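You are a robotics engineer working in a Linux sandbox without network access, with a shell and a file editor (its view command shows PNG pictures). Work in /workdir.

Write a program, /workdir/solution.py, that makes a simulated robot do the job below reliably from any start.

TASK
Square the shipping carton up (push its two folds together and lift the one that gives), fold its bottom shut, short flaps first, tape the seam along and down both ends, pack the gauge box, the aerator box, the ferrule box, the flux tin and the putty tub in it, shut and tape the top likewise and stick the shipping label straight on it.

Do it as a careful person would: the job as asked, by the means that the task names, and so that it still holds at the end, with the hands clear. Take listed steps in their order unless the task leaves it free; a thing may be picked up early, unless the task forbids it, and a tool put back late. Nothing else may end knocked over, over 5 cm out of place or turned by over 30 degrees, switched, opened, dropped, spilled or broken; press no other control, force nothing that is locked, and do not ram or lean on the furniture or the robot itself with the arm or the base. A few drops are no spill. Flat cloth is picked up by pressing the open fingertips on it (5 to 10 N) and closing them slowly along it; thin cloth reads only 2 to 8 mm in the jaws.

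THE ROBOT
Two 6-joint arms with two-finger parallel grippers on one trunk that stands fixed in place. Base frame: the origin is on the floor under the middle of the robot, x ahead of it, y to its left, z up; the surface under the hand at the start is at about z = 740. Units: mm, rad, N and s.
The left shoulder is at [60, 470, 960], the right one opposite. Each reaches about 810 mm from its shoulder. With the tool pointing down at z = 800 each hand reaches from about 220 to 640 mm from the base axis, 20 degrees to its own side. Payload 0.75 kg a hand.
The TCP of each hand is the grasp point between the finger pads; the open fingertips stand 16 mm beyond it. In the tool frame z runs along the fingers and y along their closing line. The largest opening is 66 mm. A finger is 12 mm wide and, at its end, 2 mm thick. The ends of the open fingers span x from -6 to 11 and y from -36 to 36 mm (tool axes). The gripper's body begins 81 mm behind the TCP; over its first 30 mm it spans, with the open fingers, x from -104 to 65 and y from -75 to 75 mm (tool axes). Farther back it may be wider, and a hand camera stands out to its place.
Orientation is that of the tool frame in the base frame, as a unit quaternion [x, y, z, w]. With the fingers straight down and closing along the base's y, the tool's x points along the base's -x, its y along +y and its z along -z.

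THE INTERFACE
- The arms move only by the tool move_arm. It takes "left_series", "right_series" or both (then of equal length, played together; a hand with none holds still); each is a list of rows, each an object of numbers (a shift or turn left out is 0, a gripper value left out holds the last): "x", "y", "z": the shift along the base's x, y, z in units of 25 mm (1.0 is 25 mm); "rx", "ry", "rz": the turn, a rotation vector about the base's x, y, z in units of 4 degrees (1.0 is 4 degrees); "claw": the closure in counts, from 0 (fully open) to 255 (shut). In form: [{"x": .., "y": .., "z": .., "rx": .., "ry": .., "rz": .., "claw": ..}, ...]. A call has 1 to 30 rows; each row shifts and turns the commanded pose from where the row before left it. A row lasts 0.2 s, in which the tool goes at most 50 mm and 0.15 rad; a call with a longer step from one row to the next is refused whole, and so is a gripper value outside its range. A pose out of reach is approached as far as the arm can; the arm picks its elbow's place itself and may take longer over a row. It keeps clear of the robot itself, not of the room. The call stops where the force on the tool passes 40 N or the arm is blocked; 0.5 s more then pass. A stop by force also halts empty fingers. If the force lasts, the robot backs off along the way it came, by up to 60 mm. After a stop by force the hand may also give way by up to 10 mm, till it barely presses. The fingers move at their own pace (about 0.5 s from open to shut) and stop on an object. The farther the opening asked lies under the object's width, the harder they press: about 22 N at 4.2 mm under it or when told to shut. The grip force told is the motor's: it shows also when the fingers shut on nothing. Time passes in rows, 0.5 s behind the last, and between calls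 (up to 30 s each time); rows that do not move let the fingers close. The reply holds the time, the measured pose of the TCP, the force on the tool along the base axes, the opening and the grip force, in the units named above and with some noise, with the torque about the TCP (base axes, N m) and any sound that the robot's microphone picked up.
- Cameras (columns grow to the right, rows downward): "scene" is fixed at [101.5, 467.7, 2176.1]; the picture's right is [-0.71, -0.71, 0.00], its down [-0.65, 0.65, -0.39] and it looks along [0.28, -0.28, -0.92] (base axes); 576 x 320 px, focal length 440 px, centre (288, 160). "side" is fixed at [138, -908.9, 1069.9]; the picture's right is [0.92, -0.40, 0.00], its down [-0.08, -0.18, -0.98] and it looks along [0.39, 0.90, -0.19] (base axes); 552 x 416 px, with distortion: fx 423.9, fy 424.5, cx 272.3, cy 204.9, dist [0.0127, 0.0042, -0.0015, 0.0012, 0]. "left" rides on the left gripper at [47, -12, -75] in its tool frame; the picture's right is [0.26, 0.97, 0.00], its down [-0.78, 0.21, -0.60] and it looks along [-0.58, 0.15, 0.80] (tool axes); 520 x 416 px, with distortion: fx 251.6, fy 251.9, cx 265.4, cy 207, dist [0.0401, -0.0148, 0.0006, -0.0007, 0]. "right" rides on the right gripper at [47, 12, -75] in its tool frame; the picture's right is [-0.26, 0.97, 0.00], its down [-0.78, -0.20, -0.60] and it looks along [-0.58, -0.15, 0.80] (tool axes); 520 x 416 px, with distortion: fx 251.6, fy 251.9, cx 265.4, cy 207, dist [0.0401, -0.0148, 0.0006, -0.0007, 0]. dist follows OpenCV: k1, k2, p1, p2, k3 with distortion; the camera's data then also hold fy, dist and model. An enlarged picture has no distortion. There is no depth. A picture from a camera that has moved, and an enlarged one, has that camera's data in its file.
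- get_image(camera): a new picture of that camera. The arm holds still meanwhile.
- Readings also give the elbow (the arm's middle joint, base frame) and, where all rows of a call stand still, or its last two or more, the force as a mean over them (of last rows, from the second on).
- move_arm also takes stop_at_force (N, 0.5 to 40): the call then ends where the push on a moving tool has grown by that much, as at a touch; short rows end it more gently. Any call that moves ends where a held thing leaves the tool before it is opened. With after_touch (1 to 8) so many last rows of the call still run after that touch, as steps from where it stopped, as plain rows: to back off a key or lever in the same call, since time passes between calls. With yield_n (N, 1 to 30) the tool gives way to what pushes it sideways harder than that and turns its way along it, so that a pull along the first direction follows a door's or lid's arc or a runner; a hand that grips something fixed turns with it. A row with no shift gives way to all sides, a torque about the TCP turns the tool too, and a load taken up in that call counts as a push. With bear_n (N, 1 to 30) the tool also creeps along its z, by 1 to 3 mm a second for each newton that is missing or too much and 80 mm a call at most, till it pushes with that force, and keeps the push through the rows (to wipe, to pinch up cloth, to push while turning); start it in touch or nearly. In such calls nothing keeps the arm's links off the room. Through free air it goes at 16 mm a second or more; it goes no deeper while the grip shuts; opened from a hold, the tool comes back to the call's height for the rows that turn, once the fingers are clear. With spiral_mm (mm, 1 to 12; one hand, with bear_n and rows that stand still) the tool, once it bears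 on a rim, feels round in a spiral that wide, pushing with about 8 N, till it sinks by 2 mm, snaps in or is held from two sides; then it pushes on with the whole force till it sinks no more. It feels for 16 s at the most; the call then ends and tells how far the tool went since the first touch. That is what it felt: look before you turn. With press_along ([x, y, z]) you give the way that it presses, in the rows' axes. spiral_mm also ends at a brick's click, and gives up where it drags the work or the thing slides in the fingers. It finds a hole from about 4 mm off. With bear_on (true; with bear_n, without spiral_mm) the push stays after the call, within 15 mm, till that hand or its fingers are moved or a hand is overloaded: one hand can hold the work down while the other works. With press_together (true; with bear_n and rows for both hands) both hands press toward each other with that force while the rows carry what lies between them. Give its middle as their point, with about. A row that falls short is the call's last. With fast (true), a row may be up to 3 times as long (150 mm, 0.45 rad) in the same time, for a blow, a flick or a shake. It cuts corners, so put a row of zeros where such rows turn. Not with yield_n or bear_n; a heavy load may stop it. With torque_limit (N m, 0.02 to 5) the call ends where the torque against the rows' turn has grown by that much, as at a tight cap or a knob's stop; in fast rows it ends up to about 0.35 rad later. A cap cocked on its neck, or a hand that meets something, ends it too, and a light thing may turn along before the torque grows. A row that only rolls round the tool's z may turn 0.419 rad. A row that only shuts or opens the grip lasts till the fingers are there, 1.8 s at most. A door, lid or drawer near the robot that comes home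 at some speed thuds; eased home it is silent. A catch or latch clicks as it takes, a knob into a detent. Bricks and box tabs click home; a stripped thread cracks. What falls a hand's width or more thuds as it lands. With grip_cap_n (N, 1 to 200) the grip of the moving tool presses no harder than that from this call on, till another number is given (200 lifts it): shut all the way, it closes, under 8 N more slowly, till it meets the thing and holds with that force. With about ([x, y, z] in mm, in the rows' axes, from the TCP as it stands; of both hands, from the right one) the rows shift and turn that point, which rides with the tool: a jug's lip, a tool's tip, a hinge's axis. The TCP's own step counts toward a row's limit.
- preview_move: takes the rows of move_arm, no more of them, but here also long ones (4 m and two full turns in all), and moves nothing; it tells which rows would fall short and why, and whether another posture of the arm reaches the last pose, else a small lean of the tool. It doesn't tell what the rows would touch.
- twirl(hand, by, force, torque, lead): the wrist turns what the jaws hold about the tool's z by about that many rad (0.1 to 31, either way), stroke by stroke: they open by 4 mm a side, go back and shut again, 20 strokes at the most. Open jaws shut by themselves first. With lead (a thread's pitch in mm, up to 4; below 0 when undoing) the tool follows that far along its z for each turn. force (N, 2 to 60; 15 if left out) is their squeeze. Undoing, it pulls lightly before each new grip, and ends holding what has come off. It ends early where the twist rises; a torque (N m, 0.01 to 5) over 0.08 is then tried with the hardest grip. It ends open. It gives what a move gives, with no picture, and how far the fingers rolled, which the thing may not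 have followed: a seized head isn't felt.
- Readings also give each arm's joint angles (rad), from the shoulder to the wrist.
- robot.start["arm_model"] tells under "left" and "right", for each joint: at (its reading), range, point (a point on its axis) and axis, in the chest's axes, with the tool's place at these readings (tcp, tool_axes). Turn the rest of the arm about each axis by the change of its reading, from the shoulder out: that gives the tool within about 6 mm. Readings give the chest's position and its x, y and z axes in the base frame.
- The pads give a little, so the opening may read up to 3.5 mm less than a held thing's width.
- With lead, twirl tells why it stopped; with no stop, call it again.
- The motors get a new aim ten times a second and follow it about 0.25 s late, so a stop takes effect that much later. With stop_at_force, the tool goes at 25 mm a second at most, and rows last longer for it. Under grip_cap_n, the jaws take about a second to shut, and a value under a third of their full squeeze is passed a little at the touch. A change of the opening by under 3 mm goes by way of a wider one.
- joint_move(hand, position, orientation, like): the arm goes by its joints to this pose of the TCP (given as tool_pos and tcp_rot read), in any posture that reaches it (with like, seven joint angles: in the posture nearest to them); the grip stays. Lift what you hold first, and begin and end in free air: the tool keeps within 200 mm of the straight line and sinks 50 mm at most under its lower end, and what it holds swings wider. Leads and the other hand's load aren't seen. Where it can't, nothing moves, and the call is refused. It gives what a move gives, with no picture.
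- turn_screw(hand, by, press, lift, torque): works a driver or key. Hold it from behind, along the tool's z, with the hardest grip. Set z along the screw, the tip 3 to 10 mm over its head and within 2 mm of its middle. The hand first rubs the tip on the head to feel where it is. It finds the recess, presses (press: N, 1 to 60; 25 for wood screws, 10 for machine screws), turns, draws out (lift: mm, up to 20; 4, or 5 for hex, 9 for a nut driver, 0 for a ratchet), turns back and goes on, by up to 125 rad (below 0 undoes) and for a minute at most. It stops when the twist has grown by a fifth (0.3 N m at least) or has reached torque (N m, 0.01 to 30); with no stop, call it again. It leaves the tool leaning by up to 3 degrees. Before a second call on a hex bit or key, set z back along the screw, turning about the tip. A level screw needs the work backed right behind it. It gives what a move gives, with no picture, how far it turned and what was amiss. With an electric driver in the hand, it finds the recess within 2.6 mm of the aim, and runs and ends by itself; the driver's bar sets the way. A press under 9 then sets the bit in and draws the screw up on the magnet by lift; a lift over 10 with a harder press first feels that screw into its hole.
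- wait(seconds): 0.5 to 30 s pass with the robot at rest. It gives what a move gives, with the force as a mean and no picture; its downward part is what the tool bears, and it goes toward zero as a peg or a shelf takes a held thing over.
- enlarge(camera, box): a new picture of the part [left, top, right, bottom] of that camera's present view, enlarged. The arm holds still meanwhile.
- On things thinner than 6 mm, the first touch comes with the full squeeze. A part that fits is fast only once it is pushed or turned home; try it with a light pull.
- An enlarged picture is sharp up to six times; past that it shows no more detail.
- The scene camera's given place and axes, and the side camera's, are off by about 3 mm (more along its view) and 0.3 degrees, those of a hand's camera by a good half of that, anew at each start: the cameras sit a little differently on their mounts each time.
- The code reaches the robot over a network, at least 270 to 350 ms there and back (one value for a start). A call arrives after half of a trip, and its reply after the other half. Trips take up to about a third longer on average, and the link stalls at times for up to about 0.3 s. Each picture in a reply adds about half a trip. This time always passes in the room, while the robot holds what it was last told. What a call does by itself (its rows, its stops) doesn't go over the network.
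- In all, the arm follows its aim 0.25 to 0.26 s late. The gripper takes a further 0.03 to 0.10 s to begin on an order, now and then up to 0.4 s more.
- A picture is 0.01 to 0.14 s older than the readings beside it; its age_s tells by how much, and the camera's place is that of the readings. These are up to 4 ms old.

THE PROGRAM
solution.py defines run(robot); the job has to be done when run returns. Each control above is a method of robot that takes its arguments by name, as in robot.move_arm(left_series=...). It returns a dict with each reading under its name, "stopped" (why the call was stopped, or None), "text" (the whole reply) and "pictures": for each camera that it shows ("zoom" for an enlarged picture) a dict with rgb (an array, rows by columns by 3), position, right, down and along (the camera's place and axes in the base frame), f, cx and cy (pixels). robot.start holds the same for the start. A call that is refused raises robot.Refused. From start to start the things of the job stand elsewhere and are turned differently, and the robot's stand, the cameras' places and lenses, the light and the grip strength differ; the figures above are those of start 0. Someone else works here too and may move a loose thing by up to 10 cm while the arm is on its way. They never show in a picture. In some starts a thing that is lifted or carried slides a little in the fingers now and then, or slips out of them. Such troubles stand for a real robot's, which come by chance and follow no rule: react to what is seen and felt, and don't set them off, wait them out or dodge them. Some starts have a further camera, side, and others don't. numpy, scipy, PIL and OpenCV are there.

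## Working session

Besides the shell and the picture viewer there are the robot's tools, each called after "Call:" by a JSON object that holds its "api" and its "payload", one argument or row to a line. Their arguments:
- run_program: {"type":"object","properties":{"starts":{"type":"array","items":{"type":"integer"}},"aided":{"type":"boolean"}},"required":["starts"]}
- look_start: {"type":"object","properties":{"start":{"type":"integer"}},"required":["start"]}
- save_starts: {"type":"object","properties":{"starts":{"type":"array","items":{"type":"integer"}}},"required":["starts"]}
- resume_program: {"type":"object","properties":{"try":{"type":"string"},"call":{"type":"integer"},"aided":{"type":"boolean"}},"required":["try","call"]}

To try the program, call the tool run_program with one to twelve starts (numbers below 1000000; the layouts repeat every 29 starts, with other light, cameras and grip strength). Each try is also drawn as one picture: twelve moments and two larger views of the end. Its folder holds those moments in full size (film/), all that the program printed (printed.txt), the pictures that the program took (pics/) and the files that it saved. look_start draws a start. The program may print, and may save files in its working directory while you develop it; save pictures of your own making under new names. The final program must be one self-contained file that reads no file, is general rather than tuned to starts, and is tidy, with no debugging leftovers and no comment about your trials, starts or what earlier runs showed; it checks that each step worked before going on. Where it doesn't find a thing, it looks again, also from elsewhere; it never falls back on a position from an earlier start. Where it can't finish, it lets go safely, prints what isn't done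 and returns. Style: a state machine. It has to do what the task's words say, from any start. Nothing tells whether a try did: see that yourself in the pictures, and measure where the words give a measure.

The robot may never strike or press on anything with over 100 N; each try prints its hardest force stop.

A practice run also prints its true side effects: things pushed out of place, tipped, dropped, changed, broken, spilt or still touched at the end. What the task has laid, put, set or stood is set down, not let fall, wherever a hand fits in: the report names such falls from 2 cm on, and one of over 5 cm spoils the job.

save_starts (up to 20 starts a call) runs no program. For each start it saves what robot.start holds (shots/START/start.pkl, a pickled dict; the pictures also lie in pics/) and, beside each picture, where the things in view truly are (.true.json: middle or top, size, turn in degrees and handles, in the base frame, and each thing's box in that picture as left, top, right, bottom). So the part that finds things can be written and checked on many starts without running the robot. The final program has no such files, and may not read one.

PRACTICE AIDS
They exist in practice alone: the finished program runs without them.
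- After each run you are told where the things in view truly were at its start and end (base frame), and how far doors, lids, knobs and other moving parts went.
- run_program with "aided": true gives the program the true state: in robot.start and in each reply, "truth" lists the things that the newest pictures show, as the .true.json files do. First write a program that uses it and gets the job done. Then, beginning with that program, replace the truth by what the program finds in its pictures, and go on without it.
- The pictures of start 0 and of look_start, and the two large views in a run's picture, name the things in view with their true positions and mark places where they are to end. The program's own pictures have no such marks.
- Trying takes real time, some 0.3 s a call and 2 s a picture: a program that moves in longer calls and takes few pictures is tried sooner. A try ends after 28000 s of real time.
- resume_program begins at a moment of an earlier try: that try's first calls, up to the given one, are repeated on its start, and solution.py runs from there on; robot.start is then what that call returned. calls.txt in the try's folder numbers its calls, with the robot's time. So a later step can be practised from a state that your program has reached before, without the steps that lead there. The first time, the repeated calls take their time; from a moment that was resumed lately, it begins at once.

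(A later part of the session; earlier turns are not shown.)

Call:
{"api": "run_program", "payload": {
  "starts": [56,57,75,76,78,82,83,84,60,61,69,71],
  "aided": true
}}

```text
start 56: the program ran to its end; ended at 818 s after 356 calls; force stops 0; side effects: none; picture: runs/063_start56/film.png
truly, at the start (base frame, mm): shipping carton middle [475.0, 85.0, 742.0], turned -90.0 degrees; gauge box middle [636.0, 384.0, 758.0], turned -100.0 degrees; shipping carton inside top [430.0, 85.0, 828.0], turned -90.0 degrees; aerator box middle [502.0, 259.0, 755.0], turned 129.0 degrees; ferrule box middle [669.0, 204.0, 754.0], turned 46.0 degrees; flux tin middle [530.0, 353.0, 752.0], turned -136.0 degrees; putty tub middle [423.0, 497.0, 759.0], turned 37.0 degrees; shipping label middle [695.0, -275.0, 815.0], turned -90.0 degrees; shipping carton back bottom flap middle [381.0, -85.0, 752.0], turned to 0.0 degrees (shut 90.0, open 0.0); shipping carton front bottom flap middle [381.0, 85.0, 742.0], turned to 0.0 degrees (shut 90.0, open 0.0); shipping carton left bottom flap middle [385.0, 120.0, 749.0], turned to 0.0 degrees (shut 90.0, open 0.0); shipping carton back wall middle [475.0, -85.0, 752.0], turned to 178.0 degrees (shut 90.0, open 0.0); shipping carton left wall middle [475.0, 120.0, 749.0], turned to 2.0 degrees (shut 90.0, open 0.0); shipping carton back top flap middle [569.0, -85.0, 752.0], turned to 0.0 degrees (shut 90.0, open 0.0); shipping carton left top flap middle [565.0, 120.0, 749.0], turned to 0.0 degrees (shut 90.0, open 0.0); shipping carton front top flap middle [569.0, 85.0, 742.0], turned to 0.0 degrees (shut 90.0, open 0.0)
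truly, at the end (base frame, mm): shipping carton middle [484.0, 44.0, 742.0], turned -97.0 degrees; gauge box middle [342.0, 432.0, 758.0], turned -90.0 degrees; shipping carton inside top [440.0, 49.0, 829.0], turned -97.0 degrees; aerator box middle [343.0, 529.0, 755.0], turned 90.0 degrees; ferrule box middle [341.0, 334.0, 754.0], turned 89.0 degrees; flux tin middle [532.0, 361.0, 752.0], turned -135.0 degrees; putty tub middle [423.0, 497.0, 759.0], turned 37.0 degrees; shipping label middle [695.0, -275.0, 815.0], turned -90.0 degrees; red tape gun middle [494.0, -391.0, 769.0], turned 10.0 degrees; shipping carton right bottom flap middle [371.0, -149.0, 745.0], turned to -0.1 degrees (shut 90.0, open 0.0); shipping carton back bottom flap middle [371.0, -114.0, 751.0], turned to 0.4 degrees (shut 90.0, open 0.0); shipping carton left bottom flap middle [399.0, 89.0, 748.0], turned to 0.3 degrees (shut 90.0, open 0.0)
truly, parts that move: shipping carton back bottom flap turns from 90 (shut) to 0 (open) degrees: 0 at the start, 0 to 0.6 on the way, 0.4 at the end; shipping carton front bottom flap turns from 90 (shut) to 0 (open) degrees: 0 at the start, -0.1 to 0.1 on the way, -0 at the end; shipping carton left bottom flap turns from 90 (shut) to 0 (open) degrees: 0 at the start, 0 to 0.4 on the way, 0.3 at the end; shipping carton back wall turns from 90 (shut) to 0 (open) degrees: 178 at the start, 177.9 to 178 on the way, 178 at the end; shipping carton left wall turns from 90 (shut) to 0 (open) degrees: 2 at the start, 2 to 2.1 on the way, 2 at the end; shipping carton back top flap turns from 90 (shut) to 0 (open) degrees: 0 at the start, 0 to 0.6 on the way, 0.4 at the end; shipping carton left top flap turns from 90 (shut) to 0 (open) degrees: 0 at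 the start, -0.2 to 0.2 on the way, -0.1 at the end; shipping carton front top flap turns from 90 (shut) to 0 (open) degrees: 0 at the start, 0 to 0.6 on the way, 0.3 at the end
Not done: squaring the carton up
Not done: folding its bottom
Not done: taping its bottom
Not done: packing the five items
Not done: folding its top
Not done: taping its top
Not done: sticking the label on

start 57: the program ran to its end; ended at 856 s after 366 calls; force stops 2, the hardest at 40 N; side effects: none; picture: runs/063_start57/film.png
truly, at the start (base frame, mm): shipping carton middle [448.0, 68.0, 742.0], turned -83.0 degrees; gauge box middle [402.0, 351.0, 758.0], turned 15.0 degrees; shipping carton inside top [403.0, 63.0, 828.0], turned -83.0 degrees; aerator box middle [570.0, 260.0, 755.0], turned 76.0 degrees; ferrule box middle [585.0, 484.0, 754.0], turned 163.0 degrees; flux tin middle [614.0, 121.0, 752.0], turned 121.0 degrees; putty tub middle [282.0, 434.0, 759.0], turned -155.0 degrees; shipping label middle [674.0, -283.0, 815.0], turned -72.0 degrees; shipping carton left bottom flap middle [354.0, 92.0, 749.0], turned to 0.0 degrees (shut 90.0, open 0.0); shipping carton left wall middle [443.0, 103.0, 749.0], turned to 2.0 degrees (shut 90.0, open 0.0); shipping carton front bottom flap middle [354.0, 56.0, 742.0], turned to 0.0 degrees (shut 90.0, open 0.0); shipping carton left top flap middle [532.0, 115.0, 749.0], turned to 0.0 degrees (shut 90.0, open 0.0); shipping carton back bottom flap middle [376.0, -112.0, 752.0], turned to 0.0 degrees (shut 90.0, open 0.0); shipping carton front top flap middle [541.0, 80.0, 742.0], turned to 0.0 degrees (shut 90.0, open 0.0); shipping carton right bottom flap middle [385.0, -147.0, 745.0],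 turned to -0.0 degrees (shut 90.0, open 0.0); shipping carton back wall middle [469.0, -100.0, 752.0], turned to 178.0 degrees (shut 90.0, open 0.0)
truly, at the end (base frame, mm): shipping carton middle [464.0, 90.0, 742.0], turned -98.0 degrees; gauge box middle [402.0, 351.0, 758.0], turned 15.0 degrees; shipping carton inside top [420.0, 95.0, 828.0], turned -98.0 degrees; aerator box middle [574.0, 285.0, 755.0], turned 85.0 degrees; ferrule box middle [585.0, 484.0, 754.0], turned 163.0 degrees; flux tin middle [285.0, 513.0, 752.0], turned -148.0 degrees; putty tub middle [282.0, 434.0, 759.0], turned -155.0 degrees; shipping label middle [674.0, -283.0, 815.0], turned -72.0 degrees; red tape gun middle [444.0, -391.0, 769.0], turned 10.0 degrees; shipping carton left bottom flap middle [379.0, 136.0, 749.0], turned to 0.0 degrees (shut 90.0, open 0.0); shipping carton right bottom flap middle [348.0, -102.0, 745.0], turned to 0.1 degrees (shut 90.0, open 0.0); shipping carton front bottom flap middle [371.0, 102.0, 742.0], turned to 0.3 degrees (shut 90.0, open 0.0); shipping carton back bottom flap middle [348.0, -67.0, 751.0], turned to 0.2 degrees (shut 90.0, open 0.0); shipping carton right wall middle [437.0, -114.0, 745.0], turned to 2.0 degrees (shut 90.0, open 0.0); shipping carton left wall middle [468.0, 124.0, 749.0], turned to 2.0 degrees (shut 90.0, open 0.0)
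truly, parts that move: shipping carton left bottom flap turns from 90 (shut) to 0 (open) degrees: 0 at the start, 0 to 0.5 on the way, 0 at the end; shipping carton left wall turns from 90 (shut) to 0 (open) degrees: 2 at the start, 2 to 2.1 on the way, 2 at the end; shipping carton front bottom flap turns from 90 (shut) to 0 (open) degrees: 0 at the start, -0.1 to 0.3 on the way, 0.3 at the end; shipping carton left top flap turns from 90 (shut) to 0 (open) degrees: 0 at the start, -0.4 to 0.1 on the way, 0.1 at the end; shipping carton back bottom flap turns from 90 (shut) to 0 (open) degrees: 0 at the start, 0 to 0.6 on the way, 0.2 at the end; shipping carton front top flap turns from 90 (shut) to 0 (open) degrees: 0 at the start, 0 to 0.8 on the way, 0.3 at the end; shipping carton right bottom flap turns from 90 (shut) to 0 (open) degrees: -0 at the start, -0.2 to 0.1 on the way, 0.1 at the end; shipping carton back wall turns from 90 (shut) to 0 (open) degrees: 178 at the start, 177.9 to 178 on the way, 178 at the end
Not done: squaring the carton up
Not done: folding its bottom
Not done: taping its bottom
Not done: packing the five items
Not done: folding its top
Not done: taping its top
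Not done: sticking the label on

start 75: the program ran to its end; ended at 762 s after 309 calls; force stops 7, the hardest at 40 N; side effects: none; picture: runs/063_start75/film.png
truly, at the start (base frame, mm): shipping carton middle [480.0, 83.0, 742.0], turned -94.0 degrees; gauge box middle [309.0, 357.0, 758.0], turned -93.0 degrees; shipping carton inside top [435.0, 87.0, 828.0], turned -94.0 degrees; aerator box middle [303.0, 449.0, 755.0], turned 77.0 degrees; ferrule box middle [445.0, 265.0, 754.0], turned -148.0 degrees; flux tin middle [430.0, 487.0, 752.0], turned -79.0 degrees; putty tub middle [542.0, 478.0, 759.0], turned -80.0 degrees; shipping label middle [706.0, -285.0, 815.0], turned -68.0 degrees; shipping carton back bottom flap middle [373.0, -79.0, 752.0], turned to 0.0 degrees (shut 90.0, open 0.0); shipping carton front bottom flap middle [386.0, 90.0, 742.0], turned to 0.0 degrees (shut 90.0, open 0.0); shipping carton left bottom flap middle [392.0, 125.0, 749.0], turned to 0.0 degrees (shut 90.0, open 0.0); shipping carton back wall middle [467.0, -86.0, 752.0], turned to 178.0 degrees (shut 90.0, open 0.0); shipping carton left wall middle [482.0, 118.0, 749.0], turned to 2.0 degrees (shut 90.0, open 0.0); shipping carton back top flap middle [560.0, -93.0, 752.0], turned to 0.0 degrees (shut 90.0, open 0.0); shipping carton left top flap middle [572.0, 111.0, 749.0], turned to 0.0 degrees (shut 90.0, open 0.0); shipping carton front top flap middle [573.0, 76.0, 742.0], turned to 0.0 degrees (shut 90.0, open 0.0)
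truly, at the end (base frame, mm): shipping carton middle [477.0, 43.0, 742.0], turned -103.0 degrees; gauge box middle [308.0, 357.0, 758.0], turned -93.0 degrees; shipping carton inside top [434.0, 53.0, 828.0], turned -103.0 degrees; aerator box middle [303.0, 449.0, 755.0], turned 77.0 degrees; ferrule box middle [383.0, 400.0, 754.0], turned -81.0 degrees; flux tin middle [430.0, 487.0, 752.0], turned -79.0 degrees; putty tub middle [542.0, 478.0, 759.0], turned -80.0 degrees; shipping label middle [706.0, -285.0, 815.0], turned -68.0 degrees; red tape gun middle [444.0, -391.0, 769.0], turned 10.0 degrees; shipping carton right bottom flap middle [344.0, -136.0, 745.0], turned to -0.1 degrees (shut 90.0, open 0.0); shipping carton back bottom flap middle [348.0, -101.0, 751.0], turned to 0.4 degrees (shut 90.0, open 0.0); shipping carton right wall middle [431.0, -157.0, 745.0], turned to 2.0 degrees (shut 90.0, open 0.0); shipping carton back wall middle [439.0, -122.0, 752.0], turned to 178.0 degrees (shut 90.0, open 0.0); shipping carton left bottom flap middle [398.0, 98.0, 748.0], turned to 0.3 degrees (shut 90.0, open 0.0)
truly, parts that move: shipping carton back bottom flap turns from 90 (shut) to 0 (open) degrees: 0 at the start, 0 to 0.6 on the way, 0.4 at the end; shipping carton front bottom flap turns from 90 (shut) to 0 (open) degrees: 0 at the start, 0 to 0.1 on the way, 0 at the end; shipping carton left bottom flap turns from 90 (shut) to 0 (open) degrees: 0 at the start, 0 to 0.4 on the way, 0.3 at the end; shipping carton back wall turns from 90 (shut) to 0 (open) degrees: 178 at the start, 177.9 to 178 on the way, 178 at the end; shipping carton left wall turns from 90 (shut) to 0 (open) degrees: 2 at the start, 2 to 2.1 on the way, 2 at the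 end; shipping carton back top flap turns from 90 (shut) to 0 (open) degrees: 0 at the start, 0 to 0.6 on the way, 0.4 at the end; shipping carton left top flap turns from 90 (shut) to 0 (open) degrees: 0 at the start, -0.3 to 0.2 on the way, 0.1 at the end; shipping carton front top flap turns from 90 (shut) to 0 (open) degrees: 0 at the start, 0 to 0.7 on the way, 0.2 at the end
Not done: squaring the carton up
Not done: folding its bottom
Not done: taping its bottom
Not done: packing the five items
Not done: folding its top
Not done: taping its top
Not done: sticking the label on

start 76: the program ran to its end; ended at 754 s after 311 calls; force stops 0; side effects: none; picture: runs/063_start76/film.png
truly, at the start (base frame, mm): shipping carton middle [465.0, 8.0, 742.0], turned -96.0 degrees; gauge box middle [347.0, 232.0, 758.0], turned -14.0 degrees; shipping carton inside top [420.0, 13.0, 828.0], turned -96.0 degrees; aerator box middle [398.0, 384.0, 755.0], turned -115.0 degrees; ferrule box middle [450.0, 286.0, 754.0], turned 101.0 degrees; flux tin middle [625.0, 279.0, 752.0], turned -6.0 degrees; putty tub middle [608.0, 358.0, 759.0], turned -124.0 degrees; shipping label middle [695.0, -375.0, 815.0], turned -90.0 degrees; shipping carton back bottom flap middle [353.0, -151.0, 752.0], turned to 0.0 degrees (shut 90.0, open 0.0); shipping carton front bottom flap middle [371.0, 18.0, 742.0], turned to 0.0 degrees (shut 90.0, open 0.0); shipping carton left bottom flap middle [379.0, 53.0, 749.0], turned to 0.0 degrees (shut 90.0, open 0.0); shipping carton right bottom flap middle [353.0, -186.0, 745.0], turned to -0.0 degrees (shut 90.0, open 0.0); shipping carton back wall middle [446.0, -161.0, 752.0], turned to 178.0 degrees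 (shut 90.0, open 0.0); shipping carton left wall middle [468.0, 43.0, 749.0], turned to 2.0 degrees (shut 90.0, open 0.0); shipping carton right wall middle [442.0, -196.0, 745.0], turned to 2.0 degrees (shut 90.0, open 0.0); shipping carton back top flap middle [539.0, -171.0, 752.0], turned to 0.0 degrees (shut 90.0, open 0.0)
truly, at the end (base frame, mm): shipping carton middle [486.0, 19.0, 742.0], turned -91.0 degrees; gauge box middle [342.0, 297.0, 758.0], turned -90.0 degrees; shipping carton inside top [441.0, 20.0, 829.0], turned -91.0 degrees; aerator box middle [398.0, 384.0, 755.0], turned -115.0 degrees; ferrule box middle [446.0, 294.0, 754.0], turned 101.0 degrees; flux tin middle [479.0, 378.0, 752.0], turned 84.0 degrees; putty tub middle [608.0, 358.0, 759.0], turned -124.0 degrees; shipping label middle [695.0, -375.0, 815.0], turned -90.0 degrees; shipping carton right bottom flap middle [390.0, -184.0, 745.0], turned to -0.0 degrees (shut 90.0, open 0.0); red tape gun middle [494.0, -491.0, 769.0], turned 10.0 degrees; shipping carton back bottom flap middle [387.0, -149.0, 751.0], turned to 0.4 degrees (shut 90.0, open 0.0); shipping carton right wall middle [480.0, -186.0, 745.0], turned to 2.0 degrees (shut 90.0, open 0.0); shipping carton back wall middle [481.0, -151.0, 752.0], turned to 178.0 degrees (shut 90.0, open 0.0)
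truly, parts that move: shipping carton back bottom flap turns from 90 (shut) to 0 (open) degrees: 0 at the start, 0 to 0.5 on the way, 0.4 at the end; shipping carton front bottom flap turns from 90 (shut) to 0 (open) degrees: 0 at the start, 0 to 0.2 on the way, -0 at the end; shipping carton left bottom flap turns from 90 (shut) to 0 (open) degrees: 0 at the start, 0 to 0.3 on the way, 0.3 at the end; shipping carton right bottom flap turns from 90 (shut) to 0 (open) degrees: -0 at the start, -0.1 to 0.1 on the way, -0 at the end; shipping carton back wall turns from 90 (shut) to 0 (open) degrees: 178 at the start, 177.9 to 178 on the way, 178 at the end; shipping carton left wall turns from 90 (shut) to 0 (open) degrees: 2 at the start, 2 to 2.1 on the way, 2 at the end; shipping carton right wall turns from 90 (shut) to 0 (open) degrees: 2 at the start, 2 to 2.1 on the way, 2 at the end; shipping carton back top flap turns from 90 (shut) to 0 (open) degrees: 0 at the start, 0 to 0.6 on the way, 0.4 at the end
Not done: squaring the carton up
Not done: folding its bottom
Not done: taping its bottom
Not done: packing the five items
Not done: folding its top
Not done: taping its top
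Not done: sticking the label on

start 78: the program ran to its end; ended at 833 s after 350 calls; force stops 0; side effects: none; picture: runs/063_start78/film.png
truly, at the start (base frame, mm): shipping carton middle [454.0, -73.0, 742.0], turned -82.0 degrees; gauge box middle [307.0, 222.0, 758.0], turned -100.0 degrees; shipping carton inside top [410.0, -80.0, 828.0], turned -82.0 degrees; aerator box middle [510.0, 358.0, 755.0], turned 100.0 degrees; ferrule box middle [544.0, 136.0, 754.0], turned 169.0 degrees; flux tin middle [313.0, 340.0, 752.0], turned 7.0 degrees; putty tub middle [397.0, 196.0, 759.0], turned -144.0 degrees; shipping label middle [719.0, -355.0, 815.0], turned -109.0 degrees; shipping carton front bottom flap middle [361.0, -86.0, 742.0], turned to 0.0 degrees (shut 90.0, open 0.0); shipping carton left bottom flap middle [361.0, -51.0, 749.0], turned to 0.0 degrees (shut 90.0, open 0.0); shipping carton back bottom flap middle [385.0, -255.0, 752.0], turned to 0.0 degrees (shut 90.0, open 0.0); shipping carton left wall middle [450.0, -39.0, 749.0], turned to 2.0 degrees (shut 90.0, open 0.0); shipping carton right bottom flap middle [393.0, -289.0, 745.0], turned to -0.0 degrees (shut 90.0, open 0.0); shipping carton back wall middle [478.0, -242.0, 752.0], turned to 178.0 degrees (shut 90.0, open 0.0); shipping carton left top flap middle [539.0, -26.0, 749.0], turned to 0.0 degrees (shut 90.0, open 0.0); shipping carton right wall middle [482.0, -277.0, 745.0], turned to 2.0 degrees (shut 90.0, open 0.0)
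truly, at the end (base frame, mm): shipping carton middle [491.0, 26.0, 742.0], turned -89.0 degrees; gauge box middle [396.0, 390.0, 758.0], turned -91.0 degrees; shipping carton inside top [447.0, 25.0, 829.0], turned -89.0 degrees; aerator box middle [510.0, 358.0, 755.0], turned 100.0 degrees; ferrule box middle [580.0, 391.0, 754.0], turned 90.0 degrees; flux tin middle [313.0, 340.0, 752.0], turned 7.0 degrees; putty tub middle [444.0, 305.0, 759.0], turned -54.0 degrees; shipping label middle [719.0, -355.0, 815.0], turned -109.0 degrees; red tape gun middle [444.0, -491.0, 769.0], turned 10.0 degrees; shipping carton right bottom flap middle [405.0, -181.0, 745.0], turned to -0.1 degrees (shut 90.0, open 0.0); shipping carton back bottom flap middle [401.0, -146.0, 751.0], turned to 0.5 degrees (shut 90.0, open 0.0); shipping carton right wall middle [495.0, -180.0, 745.0], turned to 2.0 degrees (shut 90.0, open 0.0)
truly, parts that move: shipping carton front bottom flap turns from 90 (shut) to 0 (open) degrees: 0 at the start, 0 to 0.2 on the way, 0 at the end; shipping carton left bottom flap turns from 90 (shut) to 0 (open) degrees: 0 at the start, 0 to 0.4 on the way, 0.3 at the end; shipping carton back bottom flap turns from 90 (shut) to 0 (open) degrees: 0 at the start, 0 to 0.5 on the way, 0.5 at the end; shipping carton left wall turns from 90 (shut) to 0 (open) degrees: 2 at the start, 2 to 2.1 on the way, 2 at the end; shipping carton right bottom flap turns from 90 (shut) to 0 (open) degrees: -0 at the start, -0.1 to 0.1 on the way, -0.1 at the end; shipping carton back wall turns from 90 (shut) to 0 (open) degrees: 178 at the start, 177.9 to 178 on the way, 178 at the end; shipping carton left top flap turns from 90 (shut) to 0 (open) degrees: 0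 at the start, -0.5 to 0.3 on the way, -0.2 at the end; shipping carton right wall turns from 90 (shut) to 0 (open) degrees: 2 at the start, 2 to 2.1 on the way, 2 at the end
Not done: squaring the carton up
Not done: folding its bottom
Not done: taping its bottom
Not done: packing the five items
Not done: folding its top
Not done: taping its top
Not done: sticking the label on

start 82: the program ran to its end; ended at 686 s after 301 calls; force stops 1, the hardest at 40 N; side effects: none; picture: runs/063_start82/film.png
truly, at the start (base frame, mm): shipping carton middle [475.0, -115.0, 742.0], turned -90.0 degrees; gauge box middle [338.0, 273.0, 758.0], turned -63.0 degrees; shipping carton inside top [430.0, -115.0, 828.0], turned -90.0 degrees; aerator box middle [615.0, 56.0, 755.0], turned -94.0 degrees; ferrule box middle [587.0, 252.0, 754.0], turned -86.0 degrees; flux tin middle [400.0, 158.0, 752.0], turned -120.0 degrees; putty tub middle [670.0, 161.0, 759.0], turned 61.0 degrees; shipping label middle [695.0, -475.0, 815.0], turned -90.0 degrees; shipping carton back bottom flap middle [381.0, -285.0, 752.0], turned to 0.0 degrees (shut 90.0, open 0.0); shipping carton front bottom flap middle [381.0, -115.0, 742.0], turned to 0.0 degrees (shut 90.0, open 0.0); shipping carton left bottom flap middle [385.0, -80.0, 749.0], turned to 0.0 degrees (shut 90.0, open 0.0); shipping carton back wall middle [475.0, -285.0, 752.0], turned to 178.0 degrees (shut 90.0, open 0.0); shipping carton left wall middle [475.0, -80.0, 749.0], turned to 2.0 degrees (shut 90.0, open 0.0); shipping carton back top flap middle [569.0, -285.0, 752.0], turned to 0.0 degrees (shut 90.0, open 0.0); shipping carton front top flap middle [569.0, -115.0, 742.0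], turned to 0.0 degrees (shut 90.0, open 0.0); shipping carton left top flap middle [565.0, -80.0, 749.0], turned to 0.0 degrees (shut 90.0, open 0.0)
truly, at the end (base frame, mm): shipping carton middle [534.0, -36.0, 742.0], turned -93.0 degrees; gauge box middle [340.0, 301.0, 758.0], turned -90.0 degrees; shipping carton inside top [490.0, -34.0, 828.0], turned -93.0 degrees; aerator box middle [642.0, 140.0, 755.0], turned -94.0 degrees; ferrule box middle [587.0, 252.0, 754.0], turned -86.0 degrees; flux tin middle [418.0, 305.0, 752.0], turned -30.0 degrees; putty tub middle [499.0, 300.0, 759.0], turned 151.0 degrees; shipping label middle [695.0, -475.0, 815.0], turned -90.0 degrees; shipping carton right bottom flap middle [434.0, -237.0, 745.0], turned to -0.1 degrees (shut 90.0, open 0.0); shipping carton back bottom flap middle [432.0, -201.0, 751.0], turned to 0.4 degrees (shut 90.0, open 0.0); red tape gun middle [494.0, -591.0, 769.0], turned 10.0 degrees; shipping carton right wall middle [524.0, -241.0, 745.0], turned to 2.0 degrees (shut 90.0, open 0.0); shipping carton back wall middle [525.0, -206.0, 752.0], turned to 178.0 degrees (shut 90.0, open 0.0)
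truly, parts that move: shipping carton back bottom flap turns from 90 (shut) to 0 (open) degrees: 0 at the start, 0 to 0.5 on the way, 0.4 at the end; shipping carton front bottom flap turns from 90 (shut) to 0 (open) degrees: 0 at the start, -0.1 to 0.2 on the way, 0.2 at the end; shipping carton left bottom flap turns from 90 (shut) to 0 (open) degrees: 0 at the start, 0 to 0.4 on the way, 0.2 at the end; shipping carton back wall turns from 90 (shut) to 0 (open) degrees: 178 at the start, 177.9 to 178 on the way, 178 at the end; shipping carton left wall turns from 90 (shut) to 0 (open) degrees: 2 at the start, 2 to 2.1 on the way, 2 at the end; shipping carton back top flap turns from 90 (shut) to 0 (open) degrees: 0 at the start, 0 to 0.4 on the way, 0.1 at the end; shipping carton front top flap turns from 90 (shut) to 0 (open) degrees: 0 at the start, 0 to 0.5 on the way, 0.2 at the end; shipping carton left top flap turns from 90 (shut) to 0 (open) degrees: 0 at the start, -0.1 to 0.3 on the way, 0.1 at the end
square: a move was cut short: stopped in row 1 (left hand): the force on the tool passed its limit at 40 N (the readings
Not done: squaring the carton up
Not done: folding its bottom
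Not done: taping its bottom
Not done: packing the five items
Not done: folding its top
Not done: taping its top
Not done: sticking the label on

start 83: the program ran to its end; ended at 769 s after 334 calls; force stops 0; side effects: none; picture: runs/063_start83/film.png
truly, at the start (base frame, mm): shipping carton middle [449.0, -13.0, 742.0], turned -91.0 degrees; gauge box middle [314.0, 259.0, 758.0], turned 46.0 degrees; shipping carton inside top [404.0, -12.0, 828.0], turned -91.0 degrees; aerator box middle [427.0, 408.0, 755.0], turned -29.0 degrees; ferrule box middle [492.0, 221.0, 754.0], turned -43.0 degrees; flux tin middle [511.0, 402.0, 752.0], turned 11.0 degrees; putty tub middle [589.0, 272.0, 759.0], turned 51.0 degrees; shipping label middle [678.0, -401.0, 815.0], turned -65.0 degrees; shipping carton back bottom flap middle [351.0, -180.0, 752.0], turned to 0.0 degrees (shut 90.0, open 0.0); shipping carton front bottom flap middle [355.0, -11.0, 742.0], turned to 0.0 degrees (shut 90.0, open 0.0); shipping carton left bottom flap middle [360.0, 24.0, 749.0], turned to 0.0 degrees (shut 90.0, open 0.0); shipping carton back wall middle [445.0, -183.0, 752.0], turned to 178.0 degrees (shut 90.0, open 0.0); shipping carton left wall middle [450.0, 22.0, 749.0], turned to 2.0 degrees (shut 90.0, open 0.0); shipping carton back top flap middle [538.0, -185.0, 752.0], turned to 0.0 degrees (shut 90.0, open 0.0); shipping carton front top flap middle [543.0, -15.0, 742.0], turned to 0.0 degrees (shut 90.0, open 0.0); shipping carton left top flap middle [540.0, 20.0, 749.0], turned to 0.0 degrees (shut 90.0, open 0.0)
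truly, at the end (base frame, mm): shipping carton middle [492.0, 19.0, 742.0], turned -90.0 degrees; gauge box middle [312.0, 442.0, 758.0], turned 90.0 degrees; shipping carton inside top [447.0, 20.0, 829.0], turned -90.0 degrees; aerator box middle [427.0, 408.0, 755.0], turned -29.0 degrees; ferrule box middle [311.0, 345.0, 754.0], turned -90.0 degrees; flux tin middle [511.0, 402.0, 752.0], turned 11.0 degrees; putty tub middle [589.0, 272.0, 759.0], turned 51.0 degrees; shipping label middle [678.0, -401.0, 815.0], turned -65.0 degrees; red tape gun middle [444.0, -491.0, 769.0], turned 10.0 degrees; shipping carton back bottom flap middle [397.0, -150.0, 751.0], turned to 0.4 degrees (shut 90.0, open 0.0); shipping carton right wall middle [491.0, -186.0, 745.0], turned to 2.0 degrees (shut 90.0, open 0.0); shipping carton back wall middle [491.0, -150.0, 752.0], turned to 178.0 degrees (shut 90.0, open 0.0)
truly, parts that move: shipping carton back bottom flap turns from 90 (shut) to 0 (open) degrees: 0 at the start, 0 to 0.5 on the way, 0.4 at the end; shipping carton front bottom flap turns from 90 (shut) to 0 (open) degrees: 0 at the start, -0.1 to 0 on the way, 0 at the end; shipping carton left bottom flap turns from 90 (shut) to 0 (open) degrees: 0 at the start, 0 to 0.4 on the way, 0.3 at the end; shipping carton back wall turns from 90 (shut) to 0 (open) degrees: 178 at the start, 177.9 to 178 on the way, 178 at the end; shipping carton left wall turns from 90 (shut) to 0 (open) degrees: 2 at the start, 2 to 2.1 on the way, 2 at the end; shipping carton back top flap turns from 90 (shut) to 0 (open) degrees: 0 at the start, 0 to 0.5 on the way, 0.5 at the end; shipping carton front top flap turns from 90 (shut) to 0 (open) degrees: 0 at the start, 0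 to 0.7 on the way, 0.3 at the end; shipping carton left top flap turns from 90 (shut) to 0 (open) degrees: 0 at the start, -0.3 to 0 on the way, -0.1 at the end
Not done: squaring the carton up
Not done: folding its bottom
Not done: taping its bottom
Not done: packing the five items
Not done: folding its top
Not done: taping its top
Not done: sticking the label on

start 84: the program ran to its end; ended at 721 s after 304 calls; force stops 0; side effects: none; picture: runs/063_start84/film.png
truly, at the start (base frame, mm): shipping carton middle [443.0, 22.0, 742.0], turned -84.0 degrees; gauge box middle [318.0, 186.0, 758.0], turned 18.0 degrees; shipping carton inside top [399.0, 17.0, 828.0], turned -84.0 degrees; aerator box middle [291.0, 348.0, 755.0], turned 81.0 degrees; ferrule box middle [480.0, 403.0, 754.0], turned 40.0 degrees; flux tin middle [379.0, 347.0, 752.0], turned -10.0 degrees; putty tub middle [464.0, 222.0, 759.0], turned 106.0 degrees; shipping label middle [661.0, -348.0, 815.0], turned -95.0 degrees; shipping carton back bottom flap middle [368.0, -157.0, 752.0], turned to 0.0 degrees (shut 90.0, open 0.0); shipping carton right bottom flap middle [375.0, -191.0, 745.0], turned to -0.0 degrees (shut 90.0, open 0.0); shipping carton front bottom flap middle [350.0, 12.0, 742.0], turned to 0.0 degrees (shut 90.0, open 0.0); shipping carton back wall middle [461.0, -147.0, 752.0], turned to 178.0 degrees (shut 90.0, open 0.0); shipping carton left bottom flap middle [350.0, 47.0, 749.0], turned to 0.0 degrees (shut 90.0, open 0.0); shipping carton right wall middle [465.0, -182.0, 745.0], turned to 2.0 degrees (shut 90.0, open 0.0); shipping carton left wall middle [440.0, 57.0, 749.0], turned to 2.0 degrees (shut 90.0, open 0.0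); shipping carton back top flap middle [554.0, -137.0, 752.0], turned to 0.0 degrees (shut 90.0, open 0.0)
truly, at the end (base frame, mm): shipping carton middle [443.0, 58.0, 742.0], turned -92.0 degrees; gauge box middle [289.0, 431.0, 758.0], turned 0.0 degrees; shipping carton inside top [399.0, 60.0, 828.0], turned -92.0 degrees; aerator box middle [291.0, 348.0, 755.0], turned 81.0 degrees; ferrule box middle [480.0, 403.0, 754.0], turned 40.0 degrees; flux tin middle [379.0, 347.0, 752.0], turned -10.0 degrees; putty tub middle [381.0, 430.0, 759.0], turned -164.0 degrees; shipping label middle [661.0, -348.0, 815.0], turned -95.0 degrees; red tape gun middle [444.0, -491.0, 769.0], turned 10.0 degrees; shipping carton right bottom flap middle [346.0, -143.0, 745.0], turned to 0.2 degrees (shut 90.0, open 0.0); shipping carton back bottom flap middle [343.0, -108.0, 751.0], turned to 0.1 degrees (shut 90.0, open 0.0); shipping carton right wall middle [436.0, -147.0, 745.0], turned to 2.0 degrees (shut 90.0, open 0.0); shipping carton left bottom flap middle [355.0, 97.0, 748.0], turned to 0.3 degrees (shut 90.0, open 0.0); shipping carton back wall middle [437.0, -112.0, 752.0], turned to 178.0 degrees (shut 90.0, open 0.0); shipping carton front bottom flap middle [350.0, 62.0, 742.0], turned to 0.0 degrees (shut 90.0, open 0.0)
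truly, parts that move: shipping carton back bottom flap turns from 90 (shut) to 0 (open) degrees: 0 at the start, 0 to 0.5 on the way, 0.1 at the end; shipping carton right bottom flap turns from 90 (shut) to 0 (open) degrees: -0 at the start, -0.1 to 0.2 on the way, 0.2 at the end; shipping carton front bottom flap turns from 90 (shut) to 0 (open) degrees: 0 at the start, -0.1 to 0 on the way, 0 at the end; shipping carton back wall turns from 90 (shut) to 0 (open) degrees: 178 at the start, 178 to 178 on the way, 178 at the end; shipping carton left bottom flap turns from 90 (shut) to 0 (open) degrees: 0 at the start, 0 to 0.4 on the way, 0.3 at the end; shipping carton right wall turns from 90 (shut) to 0 (open) degrees: 2 at the start, 2 to 2 on the way, 2 at the end; shipping carton left wall turns from 90 (shut) to 0 (open) degrees: 2 at the start, 2 to 2 on the way, 2 at the end; shipping carton back top flap turns from 90 (shut) to 0 (open) degrees: 0 at the start, 0 to 0.5 on the way, 0.4 at the end
Not done: squaring the carton up
Not done: folding its bottom
Not done: taping its bottom
Not done: packing the five items
Not done: folding its top
Not done: taping its top
Not done: sticking the label on

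start 60: the program ran to its end; ended at 748 s after 319 calls; force stops 0; side effects: none; picture: runs/063_start60/film.png
truly, at the start (base frame, mm): shipping carton middle [432.0, -112.0, 742.0], turned -66.0 degrees; gauge box middle [388.0, 146.0, 758.0], turned 128.0 degrees; shipping carton inside top [392.0, -131.0, 828.0], turned -66.0 degrees; aerator box middle [390.0, 324.0, 755.0], turned 160.0 degrees; ferrule box middle [617.0, 135.0, 754.0], turned -163.0 degrees; flux tin middle [497.0, 314.0, 752.0], turned -87.0 degrees; putty tub middle [528.0, 186.0, 759.0], turned -20.0 degrees; shipping label middle [685.0, -446.0, 815.0], turned -101.0 degrees; shipping carton left bottom flap middle [336.0, -117.0, 749.0], turned to 0.0 degrees (shut 90.0, open 0.0); shipping carton front bottom flap middle [347.0, -151.0, 742.0], turned to 0.0 degrees (shut 90.0, open 0.0); shipping carton left wall middle [418.0, -80.0, 749.0], turned to 2.0 degrees (shut 90.0, open 0.0); shipping carton left top flap middle [500.0, -43.0, 749.0], turned to 0.0 degrees (shut 90.0, open 0.0); shipping carton back bottom flap middle [417.0, -306.0, 752.0], turned to 0.0 degrees (shut 90.0, open 0.0); shipping carton front top flap middle [518.0, -73.0, 742.0], turned to 0.0 degrees (shut 90.0, open 0.0); shipping carton back wall middle [502.0, -267.0, 752.0], turned to 178.0 degrees (shut 90.0, open 0.0); shipping carton right bottom flap middle [435.0, -336.0, 745.0], turned to -0.0 degrees (shut 90.0, open 0.0)
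truly, at the end (base frame, mm): shipping carton middle [496.0, 11.0, 742.0], turned -93.0 degrees; gauge box middle [572.0, 350.0, 758.0], turned 90.0 degrees; shipping carton inside top [451.0, 13.0, 829.0], turned -93.0 degrees; aerator box middle [390.0, 324.0, 755.0], turned 160.0 degrees; ferrule box middle [626.0, 179.0, 754.0], turned 179.0 degrees; flux tin middle [497.0, 314.0, 752.0], turned -87.0 degrees; putty tub middle [581.0, 257.0, 759.0], turned 70.0 degrees; shipping label middle [685.0, -446.0, 815.0], turned -101.0 degrees; red tape gun middle [444.0, -541.0, 769.0], turned 10.0 degrees; shipping carton right bottom flap middle [394.0, -189.0, 745.0], turned to -0.2 degrees (shut 90.0, open 0.0); shipping carton back bottom flap middle [392.0, -153.0, 751.0], turned to 0.6 degrees (shut 90.0, open 0.0); shipping carton right wall middle [484.0, -194.0, 745.0], turned to 2.0 degrees (shut 90.0, open 0.0); shipping carton back wall middle [486.0, -159.0, 752.0], turned to 178.0 degrees (shut 90.0, open 0.0)
truly, parts that move: shipping carton left bottom flap turns from 90 (shut) to 0 (open) degrees: 0 at the start, 0 to 0.4 on the way, 0.4 at the end; shipping carton front bottom flap turns from 90 (shut) to 0 (open) degrees: 0 at the start, -0.2 to 0.1 on the way, -0.2 at the end; shipping carton left wall turns from 90 (shut) to 0 (open) degrees: 2 at the start, 2 to 2.1 on the way, 2 at the end; shipping carton left top flap turns from 90 (shut) to 0 (open) degrees: 0 at the start, -0.3 to 0.2 on the way, 0 at the end; shipping carton back bottom flap turns from 90 (shut) to 0 (open) degrees: 0 at the start, 0 to 0.6 on the way, 0.6 at the end; shipping carton front top flap turns from 90 (shut) to 0 (open) degrees: 0 at the start, 0 to 0.7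 on the way, 0.2 at the end; shipping carton back wall turns from 90 (shut) to 0 (open) degrees: 178 at the start, 177.9 to 178 on the way, 178 at the end; shipping carton right bottom flap turns from 90 (shut) to 0 (open) degrees: -0 at the start, -0.2 to 0.1 on the way, -0.2 at the end
Not done: squaring the carton up
Not done: folding its bottom
Not done: taping its bottom
Not done: packing the five items
Not done: folding its top
Not done: taping its top
Not done: sticking the label on

start 61: the program ran to its end; ended at 708 s after 326 calls; force stops 0; side effects: none; picture: runs/063_start61/film.png
truly, at the start (base frame, mm): shipping carton middle [452.0, 60.0, 742.0], turned -105.0 degrees; gauge box middle [454.0, 269.0, 758.0], turned -134.0 degrees; shipping carton inside top [409.0, 72.0, 828.0], turned -105.0 degrees; aerator box middle [305.0, 434.0, 755.0], turned 174.0 degrees; ferrule box middle [653.0, 153.0, 754.0], turned 51.0 degrees; flux tin middle [407.0, 416.0, 752.0], turned 152.0 degrees; putty tub middle [514.0, 388.0, 759.0], turned 75.0 degrees; shipping label middle [682.0, -294.0, 815.0], turned -99.0 degrees; shipping carton back bottom flap middle [318.0, -80.0, 752.0], turned to 0.0 degrees (shut 90.0, open 0.0); shipping carton right bottom flap middle [313.0, -115.0, 745.0], turned to -0.0 degrees (shut 90.0, open 0.0); shipping carton front bottom flap middle [361.0, 84.0, 742.0], turned to 0.0 degrees (shut 90.0, open 0.0); shipping carton back wall middle [409.0, -104.0, 752.0], turned to 178.0 degrees (shut 90.0, open 0.0); shipping carton left bottom flap middle [374.0, 117.0, 749.0], turned to 0.0 degrees (shut 90.0, open 0.0); shipping carton left wall middle [461.0, 94.0, 749.0], turned to 2.0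 degrees (shut 90.0, open 0.0); shipping carton back top flap middle [500.0, -128.0, 752.0], turned to 0.0 degrees (shut 90.0, open 0.0); shipping carton left top flap middle [548.0, 72.0, 749.0], turned to 0.0 degrees (shut 90.0, open 0.0)
truly, at the end (base frame, mm): shipping carton middle [455.0, 82.0, 742.0], turned -90.0 degrees; gauge box middle [307.0, 345.0, 758.0], turned -91.0 degrees; shipping carton inside top [410.0, 82.0, 828.0], turned -90.0 degrees; aerator box middle [305.0, 434.0, 755.0], turned 174.0 degrees; ferrule box middle [376.0, 330.0, 754.0], turned 89.0 degrees; flux tin middle [407.0, 416.0, 752.0], turned 152.0 degrees; putty tub middle [514.0, 388.0, 759.0], turned 75.0 degrees; shipping label middle [682.0, -294.0, 815.0], turned -99.0 degrees; red tape gun middle [444.0, -391.0, 769.0], turned 10.0 degrees; shipping carton left bottom flap middle [365.0, 118.0, 748.0], turned to 0.2 degrees (shut 90.0, open 0.0); shipping carton right bottom flap middle [363.0, -123.0, 745.0], turned to -0.0 degrees (shut 90.0, open 0.0); shipping carton back bottom flap middle [360.0, -87.0, 751.0], turned to 0.4 degrees (shut 90.0, open 0.0); shipping carton front bottom flap middle [361.0, 82.0, 742.0], turned to 0.0 degrees (shut 90.0, open 0.0); shipping carton left wall middle [455.0, 117.0, 749.0], turned to 2.0 degrees (shut 90.0, open 0.0)
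truly, parts that move: shipping carton back bottom flap turns from 90 (shut) to 0 (open) degrees: 0 at the start, 0 to 0.4 on the way, 0.4 at the end; shipping carton right bottom flap turns from 90 (shut) to 0 (open) degrees: -0 at the start, -0.1 to -0 on the way, -0 at the end; shipping carton front bottom flap turns from 90 (shut) to 0 (open) degrees: 0 at the start, 0 to 0.2 on the way, 0 at the end; shipping carton back wall turns from 90 (shut) to 0 (open) degrees: 178 at the start, 177.9 to 178 on the way, 178 at the end; shipping carton left bottom flap turns from 90 (shut) to 0 (open) degrees: 0 at the start, 0 to 0.4 on the way, 0.2 at the end; shipping carton left wall turns from 90 (shut) to 0 (open) degrees: 2 at the start, 2 to 2.1 on the way, 2 at the end; shipping carton back top flap turns from 90 (shut) to 0 (open) degrees: 0 at the start, 0 to 0.4 on the way, 0.4 at the end; shipping carton left top flap turns from 90 (shut) to 0 (open) degrees: 0 at the start, -0.3 to 0.1 on the way, -0.1 at the end
Not done: squaring the carton up
Not done: folding its bottom
Not done: taping its bottom
Not done: packing the five items
Not done: folding its top
Not done: taping its top
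Not done: sticking the label on

start 69: the program ran to its end; ended at 846 s after 349 calls; force stops 0; side effects: none; picture: runs/063_start69/film.png
truly, at the start (base frame, mm): shipping carton middle [456.0, -42.0, 742.0], turned -118.0 degrees; gauge box middle [390.0, 206.0, 758.0], turned 63.0 degrees; shipping carton inside top [417.0, -22.0, 828.0], turned -118.0 degrees; aerator box middle [433.0, 336.0, 755.0], turned -32.0 degrees; ferrule box middle [336.0, 312.0, 754.0], turned -98.0 degrees; flux tin middle [633.0, 77.0, 752.0], turned 6.0 degrees; putty tub middle [628.0, 190.0, 759.0], turned -93.0 degrees; shipping label middle [679.0, -358.0, 815.0], turned -102.0 degrees; shipping carton back bottom flap middle [294.0, -149.0, 752.0], turned to 0.0 degrees (shut 90.0, open 0.0); shipping carton right bottom flap middle [281.0, -182.0, 745.0], turned to -0.0 degrees (shut 90.0, open 0.0); shipping carton left bottom flap middle [393.0, 31.0, 749.0], turned to 0.0 degrees (shut 90.0, open 0.0); shipping carton back wall middle [377.0, -193.0, 752.0], turned to 178.0 degrees (shut 90.0, open 0.0); shipping carton front bottom flap middle [373.0, 1.0, 742.0], turned to 0.0 degrees (shut 90.0, open 0.0); shipping carton left wall middle [472.0, -11.0, 749.0], turned to 2.0 degrees (shut 90.0, open 0.0); shipping carton back top flap middle [460.0, -236.0, 752.0], turned to 0.0 degrees (shut 90.0, open 0.0); shipping carton front top flap middle [539.0, -86.0, 742.0], turned to 0.0 degrees (shut 90.0, open 0.0)
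truly, at the end (base frame, mm): shipping carton middle [494.0, 33.0, 742.0], turned -93.0 degrees; gauge box middle [519.0, 367.0, 758.0], turned 90.0 degrees; shipping carton inside top [450.0, 35.0, 829.0], turned -93.0 degrees; aerator box middle [433.0, 336.0, 755.0], turned -32.0 degrees; ferrule box middle [336.0, 312.0, 754.0], turned -98.0 degrees; flux tin middle [567.0, 284.0, 752.0], turned 96.0 degrees; putty tub middle [601.0, 367.0, 759.0], turned -2.0 degrees; shipping label middle [679.0, -358.0, 815.0], turned -102.0 degrees; red tape gun middle [444.0, -491.0, 769.0], turned 10.0 degrees; shipping carton right bottom flap middle [394.0, -168.0, 745.0], turned to -0.1 degrees (shut 90.0, open 0.0); shipping carton back bottom flap middle [392.0, -132.0, 751.0], turned to 0.4 degrees (shut 90.0, open 0.0)
truly, parts that move: shipping carton back bottom flap turns from 90 (shut) to 0 (open) degrees: 0 at the start, 0 to 0.5 on the way, 0.4 at the end; shipping carton right bottom flap turns from 90 (shut) to 0 (open) degrees: -0 at the start, -0.2 to -0 on the way, -0.1 at the end; shipping carton left bottom flap turns from 90 (shut) to 0 (open) degrees: 0 at the start, 0 to 0.4 on the way, 0.4 at the end; shipping carton back wall turns from 90 (shut) to 0 (open) degrees: 178 at the start, 177.9 to 178 on the way, 178 at the end; shipping carton front bottom flap turns from 90 (shut) to 0 (open) degrees: 0 at the start, -0.1 to 0.1 on the way, -0 at the end; shipping carton left wall turns from 90 (shut) to 0 (open) degrees: 2 at the start, 2 to 2.1 on the way, 2 at the end; shipping carton back top flap turns from 90 (shut) to 0 (open) degrees: 0 at the start, 0 to 0.6 on the way, 0.4 at the end; shipping carton front top flap turns from 90 (shut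) to 0 (open) degrees: 0 at the start, 0 to 0.8 on the way, 0.4 at the end
Not done: squaring the carton up
Not done: folding its bottom
Not done: taping its bottom
Not done: packing the five items
Not done: folding its top
Not done: taping its top
Not done: sticking the label on

start 71: the program ran to its end; ended at 790 s after 328 calls; force stops 0; side effects: none; picture: runs/063_start71/film.png
truly, at the start (base frame, mm): shipping carton middle [406.0, 25.0, 742.0], turned -78.0 degrees; gauge box middle [325.0, 267.0, 758.0], turned 6.0 degrees; shipping carton inside top [362.0, 15.0, 828.0], turned -78.0 degrees; aerator box middle [411.0, 349.0, 755.0], turned 100.0 degrees; ferrule box middle [449.0, 223.0, 754.0], turned -36.0 degrees; flux tin middle [440.0, 432.0, 752.0], turned 111.0 degrees; putty tub middle [625.0, 321.0, 759.0], turned -39.0 degrees; shipping label middle [704.0, -311.0, 815.0], turned -95.0 degrees; shipping carton front bottom flap middle [314.0, 5.0, 742.0], turned to 0.0 degrees (shut 90.0, open 0.0); shipping carton left bottom flap middle [311.0, 40.0, 749.0], turned to 0.0 degrees (shut 90.0, open 0.0); shipping carton left wall middle [398.0, 59.0, 749.0], turned to 2.0 degrees (shut 90.0, open 0.0); shipping carton back bottom flap middle [350.0, -161.0, 752.0], turned to 0.0 degrees (shut 90.0, open 0.0); shipping carton back wall middle [442.0, -142.0, 752.0], turned to 178.0 degrees (shut 90.0, open 0.0); shipping carton left top flap middle [486.0, 78.0, 749.0], turned to 0.0 degrees (shut 90.0, open 0.0); shipping carton front top flap middle [498.0, 44.0, 742.0], turned to 0.0 degrees (shut 90.0, open 0.0); shipping carton back top flap middle [533.0, -122.0, 752.0], turned to 0.0 degrees (shut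 90.0, open 0.0)
truly, at the end (base frame, mm): shipping carton middle [480.0, 77.0, 742.0], turned -93.0 degrees; gauge box middle [325.0, 462.0, 758.0], turned 90.0 degrees; shipping carton inside top [436.0, 79.0, 829.0], turned -93.0 degrees; aerator box middle [411.0, 349.0, 755.0], turned 100.0 degrees; ferrule box middle [323.0, 366.0, 754.0], turned -90.0 degrees; flux tin middle [440.0, 432.0, 752.0], turned 111.0 degrees; putty tub middle [489.0, 379.0, 759.0], turned 55.0 degrees; shipping label middle [704.0, -311.0, 815.0], turned -95.0 degrees; red tape gun middle [444.0, -441.0, 769.0], turned 10.0 degrees; shipping carton right bottom flap middle [381.0, -123.0, 745.0], turned to 0.2 degrees (shut 90.0, open 0.0); shipping carton left bottom flap middle [392.0, 116.0, 748.0], turned to 0.3 degrees (shut 90.0, open 0.0); shipping carton back bottom flap middle [379.0, -88.0, 752.0], turned to 0.1 degrees (shut 90.0, open 0.0); shipping carton front bottom flap middle [387.0, 82.0, 742.0], turned to -0.0 degrees (shut 90.0, open 0.0)
truly, parts that move: shipping carton front bottom flap turns from 90 (shut) to 0 (open) degrees: 0 at the start, -0.1 to 0.1 on the way, -0 at the end; shipping carton left bottom flap turns from 90 (shut) to 0 (open) degrees: 0 at the start, 0 to 0.4 on the way, 0.3 at the end; shipping carton left wall turns from 90 (shut) to 0 (open) degrees: 2 at the start, 2 to 2.1 on the way, 2 at the end; shipping carton back bottom flap turns from 90 (shut) to 0 (open) degrees: 0 at the start, 0 to 0.5 on the way, 0.1 at the end; shipping carton back wall turns from 90 (shut) to 0 (open) degrees: 178 at the start, 177.9 to 178 on the way, 178 at the end; shipping carton left top flap turns from 90 (shut) to 0 (open) degrees: 0 at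 the start, -0.4 to 0.1 on the way, -0.1 at the end; shipping carton front top flap turns from 90 (shut) to 0 (open) degrees: 0 at the start, 0 to 0.8 on the way, 0.4 at the end; shipping carton back top flap turns from 90 (shut) to 0 (open) degrees: 0 at the start, 0 to 0.5 on the way, 0.3 at the end
Not done: squaring the carton up
Not done: folding its bottom
Not done: taping its bottom
Not done: packing the five items
Not done: folding its top
Not done: taping its top
Not done: sticking the label on
```

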